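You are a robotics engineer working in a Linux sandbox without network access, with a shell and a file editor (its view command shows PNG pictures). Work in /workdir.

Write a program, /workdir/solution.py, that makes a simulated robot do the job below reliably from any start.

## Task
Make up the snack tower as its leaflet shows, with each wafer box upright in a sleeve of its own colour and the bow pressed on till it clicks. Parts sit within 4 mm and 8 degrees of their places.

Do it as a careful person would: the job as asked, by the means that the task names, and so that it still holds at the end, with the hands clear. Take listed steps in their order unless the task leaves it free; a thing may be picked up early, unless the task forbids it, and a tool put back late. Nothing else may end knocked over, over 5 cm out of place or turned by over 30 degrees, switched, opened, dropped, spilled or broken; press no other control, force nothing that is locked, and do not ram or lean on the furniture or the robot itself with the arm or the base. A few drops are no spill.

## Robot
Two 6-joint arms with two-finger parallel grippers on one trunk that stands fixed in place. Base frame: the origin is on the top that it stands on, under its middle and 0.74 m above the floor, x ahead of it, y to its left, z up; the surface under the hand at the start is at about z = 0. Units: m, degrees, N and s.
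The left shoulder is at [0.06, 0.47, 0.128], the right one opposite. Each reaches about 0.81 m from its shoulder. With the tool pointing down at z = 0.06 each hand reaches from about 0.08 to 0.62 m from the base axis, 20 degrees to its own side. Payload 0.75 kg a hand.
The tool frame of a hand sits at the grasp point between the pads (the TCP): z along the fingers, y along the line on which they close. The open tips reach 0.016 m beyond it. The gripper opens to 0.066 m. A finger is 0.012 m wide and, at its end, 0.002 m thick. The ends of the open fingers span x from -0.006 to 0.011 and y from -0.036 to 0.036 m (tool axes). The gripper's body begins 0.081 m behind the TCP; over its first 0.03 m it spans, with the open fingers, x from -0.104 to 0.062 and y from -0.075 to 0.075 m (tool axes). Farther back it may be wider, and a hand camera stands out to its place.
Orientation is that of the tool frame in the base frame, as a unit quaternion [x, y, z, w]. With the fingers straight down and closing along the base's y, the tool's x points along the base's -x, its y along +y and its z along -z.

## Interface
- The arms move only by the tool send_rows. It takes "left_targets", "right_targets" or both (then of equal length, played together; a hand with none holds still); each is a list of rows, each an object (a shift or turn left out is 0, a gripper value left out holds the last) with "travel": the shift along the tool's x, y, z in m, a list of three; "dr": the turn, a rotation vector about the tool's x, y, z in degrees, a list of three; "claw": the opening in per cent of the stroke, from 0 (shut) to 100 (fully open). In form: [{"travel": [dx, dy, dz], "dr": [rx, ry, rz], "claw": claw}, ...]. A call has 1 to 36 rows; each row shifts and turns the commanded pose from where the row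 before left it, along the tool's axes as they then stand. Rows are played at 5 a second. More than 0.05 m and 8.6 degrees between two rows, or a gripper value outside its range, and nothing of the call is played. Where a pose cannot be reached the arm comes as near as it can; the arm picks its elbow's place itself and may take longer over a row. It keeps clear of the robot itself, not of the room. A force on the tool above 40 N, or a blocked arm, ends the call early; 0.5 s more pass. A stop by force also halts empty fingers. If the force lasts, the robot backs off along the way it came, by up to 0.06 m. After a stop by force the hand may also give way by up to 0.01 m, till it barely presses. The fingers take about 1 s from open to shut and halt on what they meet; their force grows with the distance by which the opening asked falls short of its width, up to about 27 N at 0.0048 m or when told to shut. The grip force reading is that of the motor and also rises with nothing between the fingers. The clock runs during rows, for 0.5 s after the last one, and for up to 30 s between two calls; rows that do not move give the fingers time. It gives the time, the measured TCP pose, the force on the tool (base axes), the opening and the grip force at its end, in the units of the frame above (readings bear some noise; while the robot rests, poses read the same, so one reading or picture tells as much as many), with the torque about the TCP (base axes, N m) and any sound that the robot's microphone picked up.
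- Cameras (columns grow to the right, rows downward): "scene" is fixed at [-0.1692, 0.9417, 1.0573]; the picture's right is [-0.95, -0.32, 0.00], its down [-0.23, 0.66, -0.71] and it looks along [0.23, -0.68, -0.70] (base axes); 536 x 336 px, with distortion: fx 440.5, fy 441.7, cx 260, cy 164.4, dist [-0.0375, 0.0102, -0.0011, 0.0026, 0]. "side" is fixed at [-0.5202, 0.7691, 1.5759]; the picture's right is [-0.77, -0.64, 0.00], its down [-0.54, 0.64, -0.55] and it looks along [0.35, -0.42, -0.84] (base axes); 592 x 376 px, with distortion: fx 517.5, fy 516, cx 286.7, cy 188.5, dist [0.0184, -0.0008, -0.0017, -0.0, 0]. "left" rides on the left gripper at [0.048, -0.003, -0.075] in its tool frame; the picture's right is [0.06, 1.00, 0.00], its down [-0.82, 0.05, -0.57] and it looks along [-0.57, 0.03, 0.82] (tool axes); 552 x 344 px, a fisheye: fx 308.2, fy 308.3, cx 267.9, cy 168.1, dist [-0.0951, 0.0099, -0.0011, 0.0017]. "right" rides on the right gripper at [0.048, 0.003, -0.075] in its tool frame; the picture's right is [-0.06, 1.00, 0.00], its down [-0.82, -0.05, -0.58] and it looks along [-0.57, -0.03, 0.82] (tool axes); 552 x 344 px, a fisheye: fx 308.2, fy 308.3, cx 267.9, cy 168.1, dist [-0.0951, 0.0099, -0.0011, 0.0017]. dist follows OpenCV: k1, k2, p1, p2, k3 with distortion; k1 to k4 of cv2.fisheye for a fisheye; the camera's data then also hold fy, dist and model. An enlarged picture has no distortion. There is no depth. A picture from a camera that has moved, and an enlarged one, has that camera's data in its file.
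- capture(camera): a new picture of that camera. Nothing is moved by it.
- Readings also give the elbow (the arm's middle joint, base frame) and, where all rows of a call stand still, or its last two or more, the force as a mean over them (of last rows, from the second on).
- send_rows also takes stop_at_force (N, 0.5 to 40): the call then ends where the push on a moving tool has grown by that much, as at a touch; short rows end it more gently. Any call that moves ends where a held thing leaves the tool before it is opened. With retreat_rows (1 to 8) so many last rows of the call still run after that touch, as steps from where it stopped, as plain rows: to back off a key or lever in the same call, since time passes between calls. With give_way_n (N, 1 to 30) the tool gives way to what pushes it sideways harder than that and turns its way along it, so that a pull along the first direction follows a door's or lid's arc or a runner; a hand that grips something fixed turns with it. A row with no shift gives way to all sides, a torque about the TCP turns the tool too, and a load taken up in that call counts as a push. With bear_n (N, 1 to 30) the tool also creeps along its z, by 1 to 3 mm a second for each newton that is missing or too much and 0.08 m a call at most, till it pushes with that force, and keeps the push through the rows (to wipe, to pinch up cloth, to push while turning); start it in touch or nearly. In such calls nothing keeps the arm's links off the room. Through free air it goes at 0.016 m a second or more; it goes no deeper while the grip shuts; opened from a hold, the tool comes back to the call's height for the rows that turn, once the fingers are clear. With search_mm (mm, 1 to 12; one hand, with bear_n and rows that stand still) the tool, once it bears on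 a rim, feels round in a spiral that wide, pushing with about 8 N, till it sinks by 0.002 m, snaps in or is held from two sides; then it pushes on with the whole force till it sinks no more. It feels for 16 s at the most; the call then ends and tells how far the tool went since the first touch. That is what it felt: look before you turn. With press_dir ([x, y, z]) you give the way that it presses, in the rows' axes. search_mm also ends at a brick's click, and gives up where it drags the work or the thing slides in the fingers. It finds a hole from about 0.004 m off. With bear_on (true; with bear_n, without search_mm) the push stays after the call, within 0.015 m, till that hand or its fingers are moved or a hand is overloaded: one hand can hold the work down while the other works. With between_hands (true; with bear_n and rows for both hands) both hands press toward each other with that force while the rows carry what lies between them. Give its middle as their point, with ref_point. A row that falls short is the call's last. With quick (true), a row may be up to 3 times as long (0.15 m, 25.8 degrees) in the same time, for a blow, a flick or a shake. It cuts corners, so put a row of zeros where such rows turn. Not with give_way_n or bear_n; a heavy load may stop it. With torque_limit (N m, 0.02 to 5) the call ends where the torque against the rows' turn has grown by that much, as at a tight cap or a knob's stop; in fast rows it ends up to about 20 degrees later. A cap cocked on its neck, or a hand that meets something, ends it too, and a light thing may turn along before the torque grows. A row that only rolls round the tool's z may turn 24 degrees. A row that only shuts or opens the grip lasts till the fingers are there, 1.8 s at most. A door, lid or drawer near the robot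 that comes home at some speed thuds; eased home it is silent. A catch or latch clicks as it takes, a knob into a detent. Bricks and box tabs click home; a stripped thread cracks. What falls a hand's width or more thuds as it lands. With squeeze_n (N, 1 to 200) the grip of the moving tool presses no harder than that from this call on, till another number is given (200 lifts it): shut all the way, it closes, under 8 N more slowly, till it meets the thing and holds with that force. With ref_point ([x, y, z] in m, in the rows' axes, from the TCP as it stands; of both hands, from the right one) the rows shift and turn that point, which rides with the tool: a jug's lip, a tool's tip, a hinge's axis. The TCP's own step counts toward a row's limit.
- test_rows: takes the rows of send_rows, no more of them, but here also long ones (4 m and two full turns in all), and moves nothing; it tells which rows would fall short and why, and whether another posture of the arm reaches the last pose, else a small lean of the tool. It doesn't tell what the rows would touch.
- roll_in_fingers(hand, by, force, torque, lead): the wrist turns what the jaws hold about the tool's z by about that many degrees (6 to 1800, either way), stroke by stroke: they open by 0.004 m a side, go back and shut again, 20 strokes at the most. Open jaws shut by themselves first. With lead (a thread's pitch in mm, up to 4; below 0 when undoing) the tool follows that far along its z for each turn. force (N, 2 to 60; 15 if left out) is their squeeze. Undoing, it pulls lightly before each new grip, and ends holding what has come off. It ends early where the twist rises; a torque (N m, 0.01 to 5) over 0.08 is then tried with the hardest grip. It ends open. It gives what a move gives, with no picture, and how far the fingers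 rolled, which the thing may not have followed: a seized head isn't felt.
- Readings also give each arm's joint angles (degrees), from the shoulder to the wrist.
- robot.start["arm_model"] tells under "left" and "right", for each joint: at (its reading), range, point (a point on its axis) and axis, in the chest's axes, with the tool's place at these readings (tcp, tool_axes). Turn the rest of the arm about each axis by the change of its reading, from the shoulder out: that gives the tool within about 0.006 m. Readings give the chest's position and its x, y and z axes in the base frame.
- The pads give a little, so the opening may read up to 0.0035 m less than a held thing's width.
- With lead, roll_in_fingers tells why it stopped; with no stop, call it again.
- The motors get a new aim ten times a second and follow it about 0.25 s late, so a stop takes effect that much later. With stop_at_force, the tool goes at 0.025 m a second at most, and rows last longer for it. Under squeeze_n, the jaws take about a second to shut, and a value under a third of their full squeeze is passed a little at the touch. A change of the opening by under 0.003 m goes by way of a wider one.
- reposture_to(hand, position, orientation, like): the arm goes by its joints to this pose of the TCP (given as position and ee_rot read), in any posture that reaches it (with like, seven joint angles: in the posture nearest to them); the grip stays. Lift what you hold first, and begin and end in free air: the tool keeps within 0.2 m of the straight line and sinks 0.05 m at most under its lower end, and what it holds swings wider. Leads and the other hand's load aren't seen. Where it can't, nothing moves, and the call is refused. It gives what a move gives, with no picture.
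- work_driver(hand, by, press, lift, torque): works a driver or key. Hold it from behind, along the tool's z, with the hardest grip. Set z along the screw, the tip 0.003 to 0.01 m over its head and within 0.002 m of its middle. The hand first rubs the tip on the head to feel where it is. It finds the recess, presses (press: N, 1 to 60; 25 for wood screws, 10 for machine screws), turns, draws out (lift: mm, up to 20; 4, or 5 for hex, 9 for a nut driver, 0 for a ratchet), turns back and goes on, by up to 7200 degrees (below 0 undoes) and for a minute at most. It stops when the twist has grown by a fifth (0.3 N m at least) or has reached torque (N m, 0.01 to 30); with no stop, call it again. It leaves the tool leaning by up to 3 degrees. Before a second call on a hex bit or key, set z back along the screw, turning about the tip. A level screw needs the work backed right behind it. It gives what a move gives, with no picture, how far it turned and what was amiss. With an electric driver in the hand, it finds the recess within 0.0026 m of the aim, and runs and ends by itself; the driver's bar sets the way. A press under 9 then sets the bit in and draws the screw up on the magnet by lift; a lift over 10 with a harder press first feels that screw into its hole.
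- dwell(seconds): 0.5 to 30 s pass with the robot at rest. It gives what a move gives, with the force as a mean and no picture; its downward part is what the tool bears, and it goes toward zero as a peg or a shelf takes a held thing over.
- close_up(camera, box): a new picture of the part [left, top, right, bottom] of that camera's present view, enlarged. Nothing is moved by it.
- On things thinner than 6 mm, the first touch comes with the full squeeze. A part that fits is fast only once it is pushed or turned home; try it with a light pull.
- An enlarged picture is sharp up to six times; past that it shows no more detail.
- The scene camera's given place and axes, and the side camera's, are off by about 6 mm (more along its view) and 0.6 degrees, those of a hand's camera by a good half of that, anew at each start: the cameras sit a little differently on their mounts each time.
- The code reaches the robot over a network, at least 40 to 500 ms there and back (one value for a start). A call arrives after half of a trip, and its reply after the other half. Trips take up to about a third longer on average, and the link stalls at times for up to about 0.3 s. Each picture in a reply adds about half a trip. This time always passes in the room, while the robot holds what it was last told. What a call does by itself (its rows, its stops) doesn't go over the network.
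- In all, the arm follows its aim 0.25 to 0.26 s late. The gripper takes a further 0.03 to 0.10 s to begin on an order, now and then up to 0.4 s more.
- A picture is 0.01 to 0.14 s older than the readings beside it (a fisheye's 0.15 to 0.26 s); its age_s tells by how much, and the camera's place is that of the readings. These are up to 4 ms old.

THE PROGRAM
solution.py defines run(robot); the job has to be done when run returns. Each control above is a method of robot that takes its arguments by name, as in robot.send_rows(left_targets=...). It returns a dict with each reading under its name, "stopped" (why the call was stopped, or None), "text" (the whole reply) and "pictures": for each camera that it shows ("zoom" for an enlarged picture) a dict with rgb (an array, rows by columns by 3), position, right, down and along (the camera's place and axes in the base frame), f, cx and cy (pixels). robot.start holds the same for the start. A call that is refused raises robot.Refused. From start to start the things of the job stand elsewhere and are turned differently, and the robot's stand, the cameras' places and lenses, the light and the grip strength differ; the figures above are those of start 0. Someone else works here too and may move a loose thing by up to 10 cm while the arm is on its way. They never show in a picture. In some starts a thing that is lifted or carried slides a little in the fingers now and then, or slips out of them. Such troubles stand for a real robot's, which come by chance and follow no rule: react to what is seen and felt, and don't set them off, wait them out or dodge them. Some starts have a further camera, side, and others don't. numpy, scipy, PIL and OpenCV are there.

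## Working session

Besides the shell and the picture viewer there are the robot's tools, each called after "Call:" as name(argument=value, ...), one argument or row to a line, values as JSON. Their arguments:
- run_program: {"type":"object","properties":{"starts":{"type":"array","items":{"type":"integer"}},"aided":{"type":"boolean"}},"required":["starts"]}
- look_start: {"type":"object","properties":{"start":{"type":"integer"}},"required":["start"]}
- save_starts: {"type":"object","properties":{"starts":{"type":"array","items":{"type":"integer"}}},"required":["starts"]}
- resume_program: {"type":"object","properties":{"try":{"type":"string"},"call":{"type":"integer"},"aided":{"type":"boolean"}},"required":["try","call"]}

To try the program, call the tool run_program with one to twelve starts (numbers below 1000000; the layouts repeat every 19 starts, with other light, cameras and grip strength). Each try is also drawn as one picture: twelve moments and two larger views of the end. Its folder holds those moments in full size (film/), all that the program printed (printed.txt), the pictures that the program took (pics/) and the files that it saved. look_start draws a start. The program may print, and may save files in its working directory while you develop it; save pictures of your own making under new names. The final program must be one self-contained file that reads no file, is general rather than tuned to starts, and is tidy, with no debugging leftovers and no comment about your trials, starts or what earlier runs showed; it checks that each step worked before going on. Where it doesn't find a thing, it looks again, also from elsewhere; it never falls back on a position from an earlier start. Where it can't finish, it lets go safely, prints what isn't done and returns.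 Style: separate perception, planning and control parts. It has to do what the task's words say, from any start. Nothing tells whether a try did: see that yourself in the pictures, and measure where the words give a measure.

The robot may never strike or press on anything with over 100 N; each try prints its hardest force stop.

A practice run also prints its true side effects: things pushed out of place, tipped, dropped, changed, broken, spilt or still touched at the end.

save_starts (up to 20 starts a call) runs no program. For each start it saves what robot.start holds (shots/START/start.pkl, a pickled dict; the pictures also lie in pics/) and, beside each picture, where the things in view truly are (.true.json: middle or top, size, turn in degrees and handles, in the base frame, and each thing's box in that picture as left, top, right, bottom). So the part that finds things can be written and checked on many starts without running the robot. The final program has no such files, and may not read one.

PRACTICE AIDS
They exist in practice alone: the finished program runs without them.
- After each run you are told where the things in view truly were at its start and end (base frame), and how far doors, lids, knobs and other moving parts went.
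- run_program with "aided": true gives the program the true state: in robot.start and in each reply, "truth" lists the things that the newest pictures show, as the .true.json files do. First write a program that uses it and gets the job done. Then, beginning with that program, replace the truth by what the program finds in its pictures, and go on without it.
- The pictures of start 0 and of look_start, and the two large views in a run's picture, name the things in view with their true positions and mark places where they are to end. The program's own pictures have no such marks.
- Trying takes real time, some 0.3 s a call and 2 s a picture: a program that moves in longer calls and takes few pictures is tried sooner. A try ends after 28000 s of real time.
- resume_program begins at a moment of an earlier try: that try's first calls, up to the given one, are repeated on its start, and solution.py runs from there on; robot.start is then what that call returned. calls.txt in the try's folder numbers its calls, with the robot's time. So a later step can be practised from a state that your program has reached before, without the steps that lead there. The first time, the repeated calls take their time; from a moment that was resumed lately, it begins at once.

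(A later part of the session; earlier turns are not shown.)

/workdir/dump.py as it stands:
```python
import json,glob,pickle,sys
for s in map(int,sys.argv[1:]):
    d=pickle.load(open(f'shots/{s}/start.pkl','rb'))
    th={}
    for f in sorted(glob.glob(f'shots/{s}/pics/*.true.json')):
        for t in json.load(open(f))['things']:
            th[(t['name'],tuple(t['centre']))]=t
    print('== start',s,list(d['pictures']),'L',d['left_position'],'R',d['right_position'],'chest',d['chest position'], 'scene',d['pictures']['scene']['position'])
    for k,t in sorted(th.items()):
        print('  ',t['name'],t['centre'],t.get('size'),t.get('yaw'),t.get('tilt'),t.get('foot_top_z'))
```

Call:
run_program(
  starts=[0,8,14],
  aided=true,
)

```text
start 0: the program ran to its end; ended at 130 s after 77 calls; force stops 0; side effects: none; picture: runs/005_start0/film.png
truly, at the start (base frame, m): tower base middle [0.224, 0.015, 0.073], turned -90.0 degrees; wafer box middle [0.229, 0.36, 0.048], turned 92.0 degrees; wafer box middle [0.48, 0.32, 0.008], turned -73.0 degrees; wafer box middle [0.309, 0.289, 0.057], turned -45.0 degrees; wafer box middle [0.396, 0.141, 0.057], turned -71.0 degrees; wafer box middle [0.02, 0.206, 0.022], turned 179.0 degrees; wafer box middle [0.055, 0.273, 0.048], turned -165.0 degrees; upper tier middle [0.342, -0.262, 0.046], turned 90.0 degrees; sweet tube middle [0.104, -0.329, 0.038], turned 106.0 degrees; sweet tube middle [0.006, -0.2, 0.038], turned 41.0 degrees; sweet tube middle [0.175, -0.359, 0.038], turned 157.0 degrees; sweet tube middle [0.082, -0.2, 0.038], turned -149.0 degrees; ribbon bow middle [0.376, 0.02, 0.033], turned -171.0 degrees; tower kit board middle [0.259, 0.015, 0.011], turned -90.0 degrees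; yellow duster middle [0.314, 0.485, 0.014]; tower leaflet middle [0.529, 0.015, 0.133], turned -90.0 degrees
truly, at the end (base frame, m): tower base middle [0.224, 0.015, 0.073], turned -90.0 degrees; wafer box middle [0.229, 0.36, 0.048], turned 92.0 degrees; wafer box middle [0.48, 0.32, 0.008], turned -73.0 degrees; wafer box middle [0.309, 0.289, 0.057], turned -45.0 degrees; wafer box middle [0.396, 0.141, 0.057], turned -71.0 degrees; wafer box middle [0.02, 0.206, 0.022], turned 179.0 degrees; wafer box middle [0.055, 0.273, 0.048], turned -165.0 degrees; upper tier middle [0.342, -0.262, 0.046], turned 90.0 degrees; sweet tube middle [0.104, -0.329, 0.038], turned 106.0 degrees; sweet tube middle [0.006, -0.2, 0.038], turned 41.0 degrees; sweet tube middle [0.175, -0.359, 0.038], turned 157.0 degrees; sweet tube middle [0.082, -0.2, 0.038], turned -149.0 degrees; ribbon bow middle [0.376, 0.02, 0.033], turned -171.0 degrees; red dishcloth middle [0.348, -0.464, 0.019]; yellow duster middle [0.314, 0.485, 0.014]
4, -74.7] [ 32.9   4.5  76.8  24.8  99.3 -75.1] None
left err [ 2.1 -3.  -6.7] [ 0.77  0.43 -0.42] q [41.0, -6.2, 0.0, 86.9, 21.3, 95.7, -34.7] [ 40.7  -7.4  86.9  21.7  95.9 -34.5] None
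left err [-1.2  2.4 -3.3] [ 0.62 -0.35  0.32] q [77.7, 25.6, 0.0, 54.1, -14.9, 96.1, -131.6] [  77.4   25.8   52.9  -14.4   96.3 -132.1] None
left err [-1.  -2.4 -8.7] [ 1.75 -0.38 -0.38] q [75.7, -6.8, 0.0, 95.3, 2.2, 69.1, 101.5] [ 75.1  -8.2  95.6   3.   68.7 101.4] None
left err [-0.9  0.3  0. ] [ 0.56 -0.3   0.18] q [56.0, 18.7, 0.0, 63.8, 17.4, 102.3, 5.6] [ 55.6  18.6  64.   17.9 102.1   5.2] None
left err [ 4.8 -2.  -0.6] [-0.08  0.14 -0.27] q [19.4, -25.1, 0.0, 100.8, 0.1, 104.4, -10.9] [ 19.4 -26.1 101.4  -0.  104.7 -10.6] None
right err [-2.  -5.7  6.4] [ 0.05 -0.46  0.29] q [79.3, 23.3, 0.0, 38.0, -1.9, 104.1, 134.3] [ 79.1  24.4  37.4  -1.5 103.7 134.5] None
right err [ 1.5  0.9 -8. ] [-0.54  0.61  0.08] q [49.5, 15.0, 0.0, 58.5, 15.4, 93.1, -130.9] [  49.6   14.3   57.9   15.3   93.4 -130.6] None
right err [ 1.8 -1.4 -4. ] [-0.25  0.35  0.24] q [59.8, 0.7, 0.0, 83.7, 5.1, 81.7, -63.0] [ 60.3   0.5  83.2   4.8  81.9 -62.2] None
right err [-0.  -3.7  4.1] [ 0.42 -0.46  0.08] q [66.0, 12.5, 0.0, 66.1, 12.6, 84.2, 126.6] [ 66.1  13.5  65.3  12.8  84.6 126.9] None
right err [-1.7 -2.7  4. ] [ 0.63 -0.24 -0.11] q [76.3, 24.3, 0.0, 44.0, -10.8, 97.6, -145.8] [  76.1   25.5   42.8  -10.7   98.4 -146.1] None
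right err [ 0.4  0.3 -8.4] [-0.71  0.46  0.37] q [53.3, 13.8, 0.0, 73.8, 14.5, 82.3, -107.3] [  53.3   13.    73.3   14.5   82.7 -106.8] None
right err [-0.7 -2.5  4.2] [ 0.6  -0.39  0.18] q [80.0, 20.5, 0.0, 59.4, -5.5, 97.8, 49.0] [79.9 21.5 58.6 -5.2 98.2 49.1] None
right err [ 3.6  0.6 -4.7] [-0.35  0.53 -0.05] q [43.5, 7.1, 0.0, 67.5, 18.9, 90.2, -127.3] [  43.9    6.1   67.8   18.6   90.  -126.9] None
right err [-1.1 -4.6  3.7] [ 0.5  -0.37  0.21] q [68.9, 9.0, 0.0, 64.4, 3.4, 101.5, 5.1] [ 68.9  10.2  63.5   3.5 101.8   5.4] None
right err [-3.1 -4.2  4.1] [ 0.1  -0.1  -0.15] q [63.0, 22.1, 0.0, 56.3, 3.1, 96.6, -83.5] [ 62.8  23.3  55.3   3.2  96.7 -83.7] None
right err [-1.5  1.8 -6.2] [-0.79 -0.18 -0.04] q [86.5, 14.2, 0.0, 75.0, -20.1, 89.2, -4.2] [ 86.2  13.2  75.1 -19.8  89.1  -4.4] None
right err [ 0.9 -1.4 -1.7] [0.28 0.41 0.05] q [32.8, -16.7, 0.0, 109.3, 32.5, 79.8, -50.3] [ 33.4 -17.  109.1  31.9  79.6 -49.4] None
right err [ 2.  -2.4 -5.6] [1.02 0.63 0.27] q [17.5, -25.9, 0.0, 102.4, 1.2, 103.9, -12.5] [ 19.4 -26.1 101.4   0.  104.7 -10.6] None

start 8: the program ran to its end; ended at 110 s after 76 calls; force stops 0; side effects: none; picture: runs/005_start8/film.png
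truly, at the start (base frame, m): tower base middle [0.324, 0.015, 0.073], turned -90.0 degrees; wafer box middle [0.189, 0.419, 0.008], turned 24.0 degrees; wafer box middle [0.332, 0.315, 0.057], turned 61.0 degrees; wafer box middle [0.123, 0.163, 0.048], turned 108.0 degrees; wafer box middle [0.226, 0.269, 0.057], turned -70.0 degrees; wafer box middle [0.146, 0.268, 0.048], turned -94.0 degrees; wafer box middle [0.492, 0.211, 0.057], turned 72.0 degrees; upper tier middle [0.388, -0.298, 0.046], turned -89.0 degrees; sweet tube middle [0.461, -0.057, 0.047], turned -126.0 degrees; sweet tube middle [0.161, -0.014, 0.038], turned -178.0 degrees; sweet tube middle [0.229, -0.193, 0.047], turned -15.0 degrees; sweet tube middle [0.149, -0.197, 0.038], turned -99.0 degrees; ribbon bow middle [0.405, -0.133, 0.033], turned -81.0 degrees; tower kit board middle [0.359, 0.015, 0.011], turned -90.0 degrees; tower leaflet middle [0.624, 0.064, 0.133], turned -89.0 degrees; yellow duster middle [0.414, 0.486, 0.014]
truly, at the end (base frame, m): tower base middle [0.324, 0.015, 0.073], turned -90.0 degrees; wafer box middle [0.189, 0.419, 0.008], turned 24.0 degrees; wafer box middle [0.332, 0.315, 0.057], turned 61.0 degrees; wafer box middle [0.123, 0.163, 0.048], turned 108.0 degrees; wafer box middle [0.226, 0.269, 0.057], turned -70.0 degrees; wafer box middle [0.146, 0.268, 0.048], turned -94.0 degrees; wafer box middle [0.492, 0.211, 0.057], turned 72.0 degrees; upper tier middle [0.388, -0.298, 0.046], turned -89.0 degrees; sweet tube middle [0.461, -0.057, 0.047], turned -126.0 degrees; sweet tube middle [0.161, -0.014, 0.038], turned -178.0 degrees; sweet tube middle [0.229, -0.193, 0.047], turned -15.0 degrees; sweet tube middle [0.149, -0.197, 0.038], turned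 -99.0 degrees; ribbon bow middle [0.405, -0.133, 0.033], turned -81.0 degrees; yellow duster middle [0.414, 0.486, 0.014]; red dishcloth middle [0.448, -0.464, 0.019]
.1  -0.23] q [64.6, 1.4, 0.0, 86.1, 2.7, 69.8, 100.9] [ 64.2  -0.2  86.5   3.3  69.8 100.8] None
left err [-2.1  0.1  3.8] [-0.23 -0.33  0.4 ] q [46.8, 28.9, 0.0, 46.9, 18.5, 107.7, 8.9] [ 46.6  29.5  46.5  18.6 107.9   8.5] None
left err [  4.   -4.7 -12.3] [1.53 1.09 0.23] q [50.0, 25.9, 0.0, 30.9, 2.9, 121.8, -43.7] [ 50.   23.7  31.9   3.1 121.1 -44. ] None
left err [ 1.  -0.3 -3.4] [ 0.42  0.69 -0.68] q [28.6, -8.9, 0.0, 107.1, 33.4, 73.8, -37.4] [ 28.7  -9.9 107.7  33.5  73.1 -36.9] None
left err [0.5 2.4 3.2] [-0.42 -0.34 -0.15] q [42.5, 23.4, 0.0, 60.6, 24.1, 98.4, 10.0] [42.9 23.9 60.2 23.9 98.6 10.6] None
left err [ 3.1 -0.3 -1.5] [-0.52  0.26 -0.02] q [18.7, -25.6, 0.0, 101.3, 0.6, 104.3, -11.3] [ 19.4 -26.1 101.4  -0.  104.7 -10.6] None
right err [-0.3 -4.6  3.2] [-0.36 -0.26 -0.12] q [72.1, 12.4, 0.0, 67.8, -8.7, 77.0, 144.5] [ 72.   12.9  67.7  -8.3  76.3 144.5] None
right err [ 1.2  3.5 -6.8] [-0.71  0.49 -0.25] q [51.7, 9.7, 0.0, 72.5, 4.3, 84.1, -60.6] [ 51.5   8.5  73.    4.5  84.  -60.9] None
right err [-0.4 -3.1  3.2] [-0.   -0.11 -0.02] q [56.5, 23.0, 0.0, 50.2, 12.6, 89.8, 128.4] [ 56.7  23.6  49.9  12.6  89.7 128.5] None
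right err [-0.7 -1.1  3.7] [ 0.08 -0.25 -0.1 ] q [69.4, 33.2, 0.0, 38.5, -5.4, 106.4, 47.7] [ 69.3  33.4  38.9  -5.3 106.   47.7] None
right err [ 1.4  5.2 -8.3] [-0.89  0.09 -0.37] q [59.6, 21.9, 0.0, 47.6, 3.1, 106.7, 6.4] [ 59.2  20.3  48.4   3.6 106.6   5.9] None
right err [-0.9 -0.2  1.8] [ 0.01 -0.18 -0.4 ] q [75.2, 22.1, 0.0, 61.6, -20.0, 93.3, -6.7] [ 75.   21.9  62.2 -19.8  92.7  -7.1] None
right err [ 0.2 -0.5 -2.3] [-0.08  0.54  0.12] q [28.1, -10.3, 0.0, 103.1, 31.5, 77.2, -45.6] [ 28.2 -10.8 103.2  31.3  76.9 -45.5] None
right err [-2.3 -3.4  3.3] [ 0.25 -0.03 -0.21] q [59.9, 13.6, 0.0, 54.7, -7.8, 93.1, -101.9] [  59.8   14.3   54.1   -7.7   93.1 -102.1] None
right err [-0.5 -1.6  7.8] [ 0.58 -0.76  0.46] q [45.3, 14.5, 0.0, 77.2, 30.9, 75.8, 72.8] [45.4 15.1 77.5 30.9 75.5 73.3] None
right err [ 0.4  0.7 -6.3] [-0.99 -0.05 -0.57] q [72.7, 5.1, 0.0, 88.9, -15.9, 72.0, 8.1] [ 72.5   4.1  89.  -15.4  71.7   7.5] None
right err [-3.  -2.6  3. ] [ 0.13 -0.41 -0.04] q [64.5, 24.0, 0.0, 43.2, -11.6, 105.4, -59.4] [ 64.2  25.1  41.7 -11.2 106.  -59.8] None
right err [ 0.8  1.1 -4.9] [-0.54  0.28  0.12] q [49.5, 1.5, 0.0, 79.7, 13.6, 86.9, -1.8] [49.4  0.9 79.6 13.8 87.1 -1.6] None
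right err [2.1 0.5 2.9] [0.8  0.1  0.13] q [18.6, -25.5, 0.0, 100.4, 0.9, 105.1, -11.4] [ 19.4 -26.1 101.4   0.  104.7 -10.6] None

start 14: the program ran to its end; ended at 108 s after 77 calls; force stops 0; side effects: none; picture: runs/005_start14/film.png
truly, at the start (base frame, m): tower base middle [0.224, 0.015, 0.073], turned -90.0 degrees; wafer box middle [0.384, 0.333, 0.057], turned -163.0 degrees; wafer box middle [0.15, 0.143, 0.057], turned -19.0 degrees; wafer box middle [0.305, 0.271, 0.057], turned 160.0 degrees; wafer box middle [0.046, 0.154, 0.048], turned 14.0 degrees; wafer box middle [0.396, 0.183, 0.057], turned -95.0 degrees; wafer box middle [0.396, 0.059, 0.057], turned -13.0 degrees; upper tier middle [0.314, -0.21, 0.046], turned -90.0 degrees; sweet tube middle [0.195, -0.235, 0.047], turned -101.0 degrees; sweet tube middle [0.02, -0.197, 0.038], turned -114.0 degrees; sweet tube middle [0.154, -0.374, 0.038], turned -154.0 degrees; sweet tube middle [0.131, -0.35, 0.011], turned 1.0 degrees; ribbon bow middle [0.045, 0.258, 0.024], turned 164.0 degrees; red dishcloth middle [0.348, -0.464, 0.019]; yellow duster middle [0.315, 0.485, 0.014]; tower kit board middle [0.259, 0.015, 0.011], turned -90.0 degrees
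truly, at the end (base frame, m): tower base middle [0.224, 0.015, 0.073], turned -90.0 degrees; wafer box middle [0.384, 0.333, 0.057], turned -163.0 degrees; wafer box middle [0.15, 0.143, 0.057], turned -19.0 degrees; wafer box middle [0.305, 0.271, 0.057], turned 160.0 degrees; wafer box middle [0.046, 0.154, 0.048], turned 14.0 degrees; wafer box middle [0.396, 0.183, 0.057], turned -95.0 degrees; wafer box middle [0.396, 0.059, 0.057], turned -13.0 degrees; upper tier middle [0.314, -0.21, 0.046], turned -90.0 degrees; sweet tube middle [0.195, -0.235, 0.047], turned -101.0 degrees; sweet tube middle [0.02, -0.197, 0.038], turned -114.0 degrees; sweet tube middle [0.154, -0.374, 0.038], turned -154.0 degrees; sweet tube middle [0.131, -0.35, 0.011], turned 1.0 degrees; ribbon bow middle [0.045, 0.258, 0.024], turned 164.0 degrees; red dishcloth middle [0.348, -0.464, 0.019]; yellow duster middle [0.315, 0.485, 0.014]
  76.8  24.8  99.3 -75.1] None
left err [ 3.5 -1.2 -3.8] [ 0.44  0.74 -0.27] q [40.4, -6.2, 0.0, 86.3, 21.8, 96.4, -34.9] [ 40.7  -7.4  86.9  21.7  95.9 -34.5] None
left err [-1.5  1.6 -1.3] [ 0.42 -0.17  0.32] q [77.7, 25.7, 0.0, 53.5, -14.8, 96.3, -131.6] [  77.4   25.8   52.9  -14.4   96.3 -132.1] None
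left err [ 0.4 -3.2 -6.4] [ 1.4  -0.43 -0.24] q [75.6, -6.8, 0.0, 95.0, 2.2, 69.1, 101.6] [ 75.1  -8.2  95.6   3.   68.7 101.4] None
left err [-1.6  0.1  0.2] [ 0.4  -0.35  0.2 ] q [56.0, 18.5, 0.0, 64.1, 17.5, 102.1, 5.7] [ 55.6  18.6  64.   17.9 102.1   5.2] None
left err [ 1.8 -1.5  0.2] [-0.3   0.2  -0.13] q [19.3, -25.6, 0.0, 101.0, 0.4, 104.7, -10.8] [ 19.4 -26.1 101.4  -0.  104.7 -10.6] None
right err [ 3.3 -0.3 -3.6] [-0.99 -0.68  0.17] q [79.0, 25.1, 0.0, 36.9, -2.3, 104.4, 133.8] [ 79.1  24.4  37.4  -1.5 103.7 134.5] None
right err [  2.1   5.8 -14.7] [-2.05  0.59 -0.01] q [50.3, 16.6, 0.0, 57.2, 14.3, 93.8, -130.1] [  49.6   14.3   57.9   15.3   93.4 -130.6] None
right err [  3.2   3.3 -11.9] [-1.86  0.05  0.28] q [60.5, 2.4, 0.0, 82.9, 4.0, 82.0, -62.3] [ 60.3   0.5  83.2   4.8  81.9 -62.2] None
right err [ 1.5 -1.5 -3.2] [-0.72 -0.74 -0.  ] q [66.2, 13.6, 0.0, 65.5, 11.8, 84.6, 126.7] [ 66.1  13.5  65.3  12.8  84.6 126.9] None
right err [-0.9  0.8 -3.4] [-0.73 -0.47 -0.33] q [76.5, 26.0, 0.0, 42.8, -11.5, 98.5, -145.6] [  76.1   25.5   42.8  -10.7   98.4 -146.1] None
right err [  1.    3.  -14.8] [-2.28  0.29  0.22] q [53.9, 15.0, 0.0, 72.9, 13.3, 82.9, -106.5] [  53.3   13.    73.3   14.5   82.7 -106.8] None
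right err [-0.2 -0.7 -4.2] [-0.77 -0.63  0.34] q [80.2, 21.8, 0.0, 59.1, -5.8, 98.2, 49.0] [79.9 21.5 58.6 -5.2 98.2 49.1] None
right err [  3.2   2.7 -13.2] [-1.64  0.56  0.12] q [44.3, 7.5, 0.0, 68.2, 17.7, 89.8, -127.0] [  43.9    6.1   67.8   18.6   90.  -126.9] None
right err [ 0.6 -0.6 -3.4] [-0.72 -0.59 -0.  ] q [69.1, 10.3, 0.0, 63.9, 2.8, 101.6, 5.4] [ 68.9  10.2  63.5   3.5 101.8   5.4] None
right err [-1.8 -0.2 -1.7] [-0.65 -0.61  0.08] q [63.4, 23.3, 0.0, 55.5, 2.3, 96.7, -83.5] [ 62.8  23.3  55.3   3.2  96.7 -83.7] None
right err [  0.    3.7 -18.1] [-2.64 -0.36  0.21] q [86.4, 15.8, 0.0, 75.1, -20.4, 89.3, -4.5] [ 86.2  13.2  75.1 -19.8  89.1  -4.4] None
right err [ 2.8  2.3 -4.4] [-1.09  0.55 -0.  ] q [33.9, -15.6, 0.0, 108.3, 31.1, 79.7, -48.7] [ 33.4 -17.  109.1  31.9  79.6 -49.4] None
right err [ 0.   1.8 -5.2] [-0.41  1.08  0.38] q [19.9, -25.5, 0.0, 102.0, 0.0, 104.6, -10.6] [ 19.4 -26.1 101.4   0.  104.7 -10.6] None
```

```bash
cd /workdir; ls -ld --time-style=full-iso runs/*/log.pkl runs/*/solution.py| tail -6; head -14 runs/005*/printed.txt
```

```text
-rw-r--r-- 1 agent agent 35840665 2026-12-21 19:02:43.013335641 +0000 runs/005_start0/log.pkl
-rw-r--r-- 1 agent agent     5484 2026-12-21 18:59:10.744510396 +0000 runs/005_start0/solution.py
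-rw-r--r-- 1 agent agent 35840230 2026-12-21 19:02:22.917334948 +0000 runs/005_start14/log.pkl
-rw-r--r-- 1 agent agent     5484 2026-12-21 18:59:09.691482890 +0000 runs/005_start14/solution.py
-rw-r--r-- 1 agent agent 35840476 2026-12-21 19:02:19.993334847 +0000 runs/005_start8/log.pkl
-rw-r--r-- 1 agent agent     5484 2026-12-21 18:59:07.257352715 +0000 runs/005_start8/solution.py
==> runs/005_start0/printed.txt <==
left err [ 4.9 -0.9  1.9] [-0.03 -0.11  0.34] q [19.2, -25.1, 0.0, 100.3, 0.0, 104.8, -10.6] [ 19.4 -26.1 101.4  -0.  104.7 -10.6] None
right err [ 1.9 -0.8 -2.2] [0.83 0.46 0.02] q [18.2, -25.7, 0.0, 101.6, 0.9, 104.4, -11.6] [ 19.4 -26.1 101.4   0.  104.7 -10.6] None
left err [-0.3 -0.3  1.6] [ 0.47 -0.64  0.08] q [54.4, 25.5, 0.0, 36.4, 27.3, 115.0, 91.9] [ 54.1  24.9  37.9  27.9 114.2  91.4] None
left err [ 2.4 -3.2 -3.2] [1.18 0.27 0.19] q [49.0, -17.4, 0.0, 95.8, 22.0, 89.8, 14.5] [ 48.6 -18.6  96.5  22.6  89.5  13.8] None
left err [-0.9 -0.4 -0.3] [ 0.21 -0.29 -0.22] q [64.7, 15.8, 0.0, 59.3, 13.0, 103.2, 53.8] [ 64.4  15.6  59.4  13.3 103.1  53.9] None
left err [-0.7  0.7 -1.4] [ 0.54 -0.27  0.02] q [75.1, 30.8, 0.0, 36.8, -14.6, 110.1, -109.8] [  74.9   30.8   36.4  -14.   110.1 -109.8] None
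left err [ 0.  -3.6 -7.5] [ 1.78 -0.23 -0.39] q [73.9, -2.2, 0.0, 89.3, -0.8, 82.8, 24.3] [73.4 -3.9 89.9 -0.1 82.3 24.2] None
left err [ 0.4 -1.9 -4.4] [ 1.28 -0.03  0.41] q [81.4, -23.4, 0.0, 113.3, -15.7, 69.0, -11.1] [ 81.2 -24.7 113.8 -15.3  68.4 -11.5] None
left err [-2.8  0.9 -1. ] [ 0.08 -0.42 -0.11] q [80.7, 7.5, 0.0, 58.1, -18.9, 108.2, -58.3] [ 80.1   7.9  57.2 -18.3 108.6 -58.7] None
left err [ 3.8 -3.3 -8.4] [1.34 0.81 0.11] q [33.4, 6.2, 0.0, 76.1, 24.1, 99.4, -74.7] [ 32.9   4.5  76.8  24.8  99.3 -75.1] None
left err [ 2.1 -3.  -6.7] [ 0.77  0.43 -0.42] q [41.0, -6.2, 0.0, 86.9, 21.3, 95.7, -34.7] [ 40.7  -7.4  86.9  21.7  95.9 -34.5] None
left err [-1.2  2.4 -3.3] [ 0.62 -0.35  0.32] q [77.7, 25.6, 0.0, 54.1, -14.9, 96.1, -131.6] [  77.4   25.8   52.9  -14.4   96.3 -132.1] None
left err [-1.  -2.4 -8.7] [ 1.75 -0.38 -0.38] q [75.7, -6.8, 0.0, 95.3, 2.2, 69.1, 101.5] [ 75.1  -8.2  95.6   3.   68.7 101.4] None
left err [-0.9  0.3  0. ] [ 0.56 -0.3   0.18] q [56.0, 18.7, 0.0, 63.8, 17.4, 102.3, 5.6] [ 55.6  18.6  64.   17.9 102.1   5.2] None

==> runs/005_start14/printed.txt <==
left err [-1.2  1.3  1.6] [-0.22  0.06  0.09] q [19.0, -26.3, 0.0, 101.2, 0.2, 105.0, -10.9] [ 19.4 -26.1 101.4  -0.  104.7 -10.6] None
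right err [ 4.8  2.6 -0.2] [-0.39  0.13 -0.34] q [20.0, -24.9, 0.0, 100.6, -0.4, 104.6, -9.9] [ 19.4 -26.1 101.4   0.  104.7 -10.6] None
left err [ 6.7 -0.2  1.3] [ 0.25 -0.54  0.25] q [53.6, 26.6, 0.0, 34.6, 27.7, 115.7, 91.7] [ 54.1  24.9  37.9  27.9 114.2  91.4] None
left err [ 0.5 -3.2 -2.8] [ 0.94  0.29 -0.05] q [49.3, -17.5, 0.0, 95.9, 22.1, 89.8, 14.4] [ 48.6 -18.6  96.5  22.6  89.5  13.8] None
left err [0.4 1.9 2. ] [ 0.09 -0.5  -0.07] q [64.4, 15.5, 0.0, 59.2, 12.9, 103.5, 53.7] [ 64.4  15.6  59.4  13.3 103.1  53.9] None
left err [ 0.1  0.4 -0.3] [ 0.15 -0.16  0.33] q [75.0, 30.9, 0.0, 36.4, -14.4, 110.1, -109.5] [  74.9   30.8   36.4  -14.   110.1 -109.8] None
left err [ 0.7 -2.9 -7.8] [ 1.43 -0.45 -0.38] q [73.8, -2.4, 0.0, 89.7, -1.0, 82.4, 24.1] [73.4 -3.9 89.9 -0.1 82.3 24.2] None
left err [ 0.  -2.  -3.1] [ 0.7  -0.09  0.4 ] q [81.5, -23.8, 0.0, 113.5, -15.8, 68.6, -10.8] [ 81.2 -24.7 113.8 -15.3  68.4 -11.5] None
left err [-2.9  0.2  0.3] [ 0.16 -0.27 -0.25] q [80.6, 7.9, 0.0, 57.3, -18.7, 108.7, -58.6] [ 80.1   7.9  57.2 -18.3 108.6 -58.7] None
left err [ 3.4 -2.4 -7. ] [ 0.89  0.79 -0.03] q [33.1, 6.0, 0.0, 76.2, 24.5, 99.6, -75.0] [ 32.9   4.5  76.8  24.8  99.3 -75.1] None
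left err [ 3.5 -1.2 -3.8] [ 0.44  0.74 -0.27] q [40.4, -6.2, 0.0, 86.3, 21.8, 96.4, -34.9] [ 40.7  -7.4  86.9  21.7  95.9 -34.5] None
left err [-1.5  1.6 -1.3] [ 0.42 -0.17  0.32] q [77.7, 25.7, 0.0, 53.5, -14.8, 96.3, -131.6] [  77.4   25.8   52.9  -14.4   96.3 -132.1] None
left err [ 0.4 -3.2 -6.4] [ 1.4  -0.43 -0.24] q [75.6, -6.8, 0.0, 95.0, 2.2, 69.1, 101.6] [ 75.1  -8.2  95.6   3.   68.7 101.4] None
left err [-1.6  0.1  0.2] [ 0.4  -0.35  0.2 ] q [56.0, 18.5, 0.0, 64.1, 17.5, 102.1, 5.7] [ 55.6  18.6  64.   17.9 102.1   5.2] None

==> runs/005_start8/printed.txt <==
left err [ 5.2  0.  -1. ] [-0.3   0.2   0.09] q [18.6, -25.1, 0.0, 100.9, 0.4, 104.4, -11.2] [ 19.4 -26.1 101.4  -0.  104.7 -10.6] None
right err [1.1 1.1 0. ] [ 0.63  0.29 -0.2 ] q [19.0, -25.7, 0.0, 101.1, 0.7, 104.7, -10.7] [ 19.4 -26.1 101.4   0.  104.7 -10.6] None
left err [-1.4  2.6  2. ] [-0.12 -0.34 -0.05] q [41.3, -11.7, 0.0, 89.8, 21.8, 88.1, 16.3] [ 41.3 -11.2  89.6  21.9  87.9  16.4] None
left err [-0.2  1.2  2.6] [-0.25 -0.16 -0.07] q [54.5, 27.2, 0.0, 40.6, 13.8, 109.7, 55.9] [ 54.6  27.6  40.4  13.8 109.8  56.1] None
left err [ 1.  -2.6 -8.1] [1.35 0.33 0.31] q [62.9, 5.8, 0.0, 79.5, -0.5, 84.3, 24.3] [62.7  4.4 80.  -0.1 84.  23.9] None
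left err [ 0.  -1.1 -4. ] [0.68 0.22 0.14] q [69.3, -16.1, 0.0, 107.1, -14.9, 66.8, -12.7] [ 69.2 -16.8 107.2 -14.7  66.7 -12.9] None
left err [-3.8  0.3  2.9] [-0.33 -0.44 -0.1 ] q [69.4, 18.8, 0.0, 40.7, -19.3, 113.3, -61.3] [ 68.7  19.3  40.2 -18.9 113.5 -61.5] None
left err [ 2.2 -1.9 -6.4] [ 0.54  0.52 -0.1 ] q [33.9, 0.9, 0.0, 78.6, 21.2, 95.5, -31.2] [ 33.8  -0.1  78.7  21.4  95.6 -31. ] None
left err [ 1.  -1.2 -1.8] [ 0.25 -0.14  0.35] q [66.6, 43.6, 0.0, 22.1, -15.4, 109.0, -135.9] [  66.5   42.5   23.7  -15.   108.4 -135.9] None
left err [ 1.3 -4.3 -9.1] [ 1.37 -0.1  -0.23] q [64.6, 1.4, 0.0, 86.1, 2.7, 69.8, 100.9] [ 64.2  -0.2  86.5   3.3  69.8 100.8] None
left err [-2.1  0.1  3.8] [-0.23 -0.33  0.4 ] q [46.8, 28.9, 0.0, 46.9, 18.5, 107.7, 8.9] [ 46.6  29.5  46.5  18.6 107.9   8.5] None
left err [  4.   -4.7 -12.3] [1.53 1.09 0.23] q [50.0, 25.9, 0.0, 30.9, 2.9, 121.8, -43.7] [ 50.   23.7  31.9   3.1 121.1 -44. ] None
left err [ 1.  -0.3 -3.4] [ 0.42  0.69 -0.68] q [28.6, -8.9, 0.0, 107.1, 33.4, 73.8, -37.4] [ 28.7  -9.9 107.7  33.5  73.1 -36.9] None
left err [0.5 2.4 3.2] [-0.42 -0.34 -0.15] q [42.5, 23.4, 0.0, 60.6, 24.1, 98.4, 10.0] [42.9 23.9 60.2 23.9 98.6 10.6] None
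```

```bash
cd /workdir
python3 - <<'E'
import pickle,cv2,numpy as np
L=pickle.load(open('runs/005_start0/log.pkl','rb'))
print(L[0]['truth'] if not L[0]['truth'] else str(L[0]['truth'])[:600])
ims=[]
for i in (1,3,5,7,25,27): 
    im=L[i]['pic']['rgb'][:,:,::-1]; print(im.shape,L[i]['pic']['f']); ims.append(cv2.resize(im,(552,552)))
cv2.imwrite('v/m.png',np.vstack([np.hstack(ims[:3]),np.hstack(ims[3:])]))
ims=[]
for s in (0,8,14):
    L=pickle.load(open(f'runs/005_start{s}/log.pkl','rb'))
    ims.append(np.hstack([L[i]['pic']['rgb'][:,:,::-1] for i in (2,8,30)]))
cv2.imwrite('v/m2.png',np.vstack(ims))
E
```

```text
[{'name': 'tower base', 'centre': [0.224, 0.015, 0.073], 'size': [0.196, 0.196, 0.127], 'yaw': -90.0, 'tilt': 0, 'foot_top_z': [0.009, 0.136]}, {'name': 'wafer box', 'centre': [0.229, 0.36, 0.048], 'size': [0.044, 0.016, 0.095], 'yaw': 92.0, 'tilt': 0, 'foot_top_z': [0.0, 0.095]}, {'name': 'wafer box', 'centre': [0.48, 0.32, 0.008], 'size': [0.044, 0.016, 0.095], 'yaw': -73.0, 'tilt': 90, 'foot_top_z': [0.0, 0.016]}, {'name': 'wafer box', 'centre': [0.309, 0.289, 0.057], 'size': [0.044, 0.016, 0.095], 'yaw': -45.0, 'tilt': 0, 'foot_top_z': [0.009, 0.104]}, {'name': 'wafer box', 'centre': [0.39
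(552, 552, 3) 718.3
(552, 552, 3) 779.7
(552, 552, 3) 616.2
(552, 552, 3) 591.7
(552, 552, 3) 722.6
(552, 552, 3) 714.5
```

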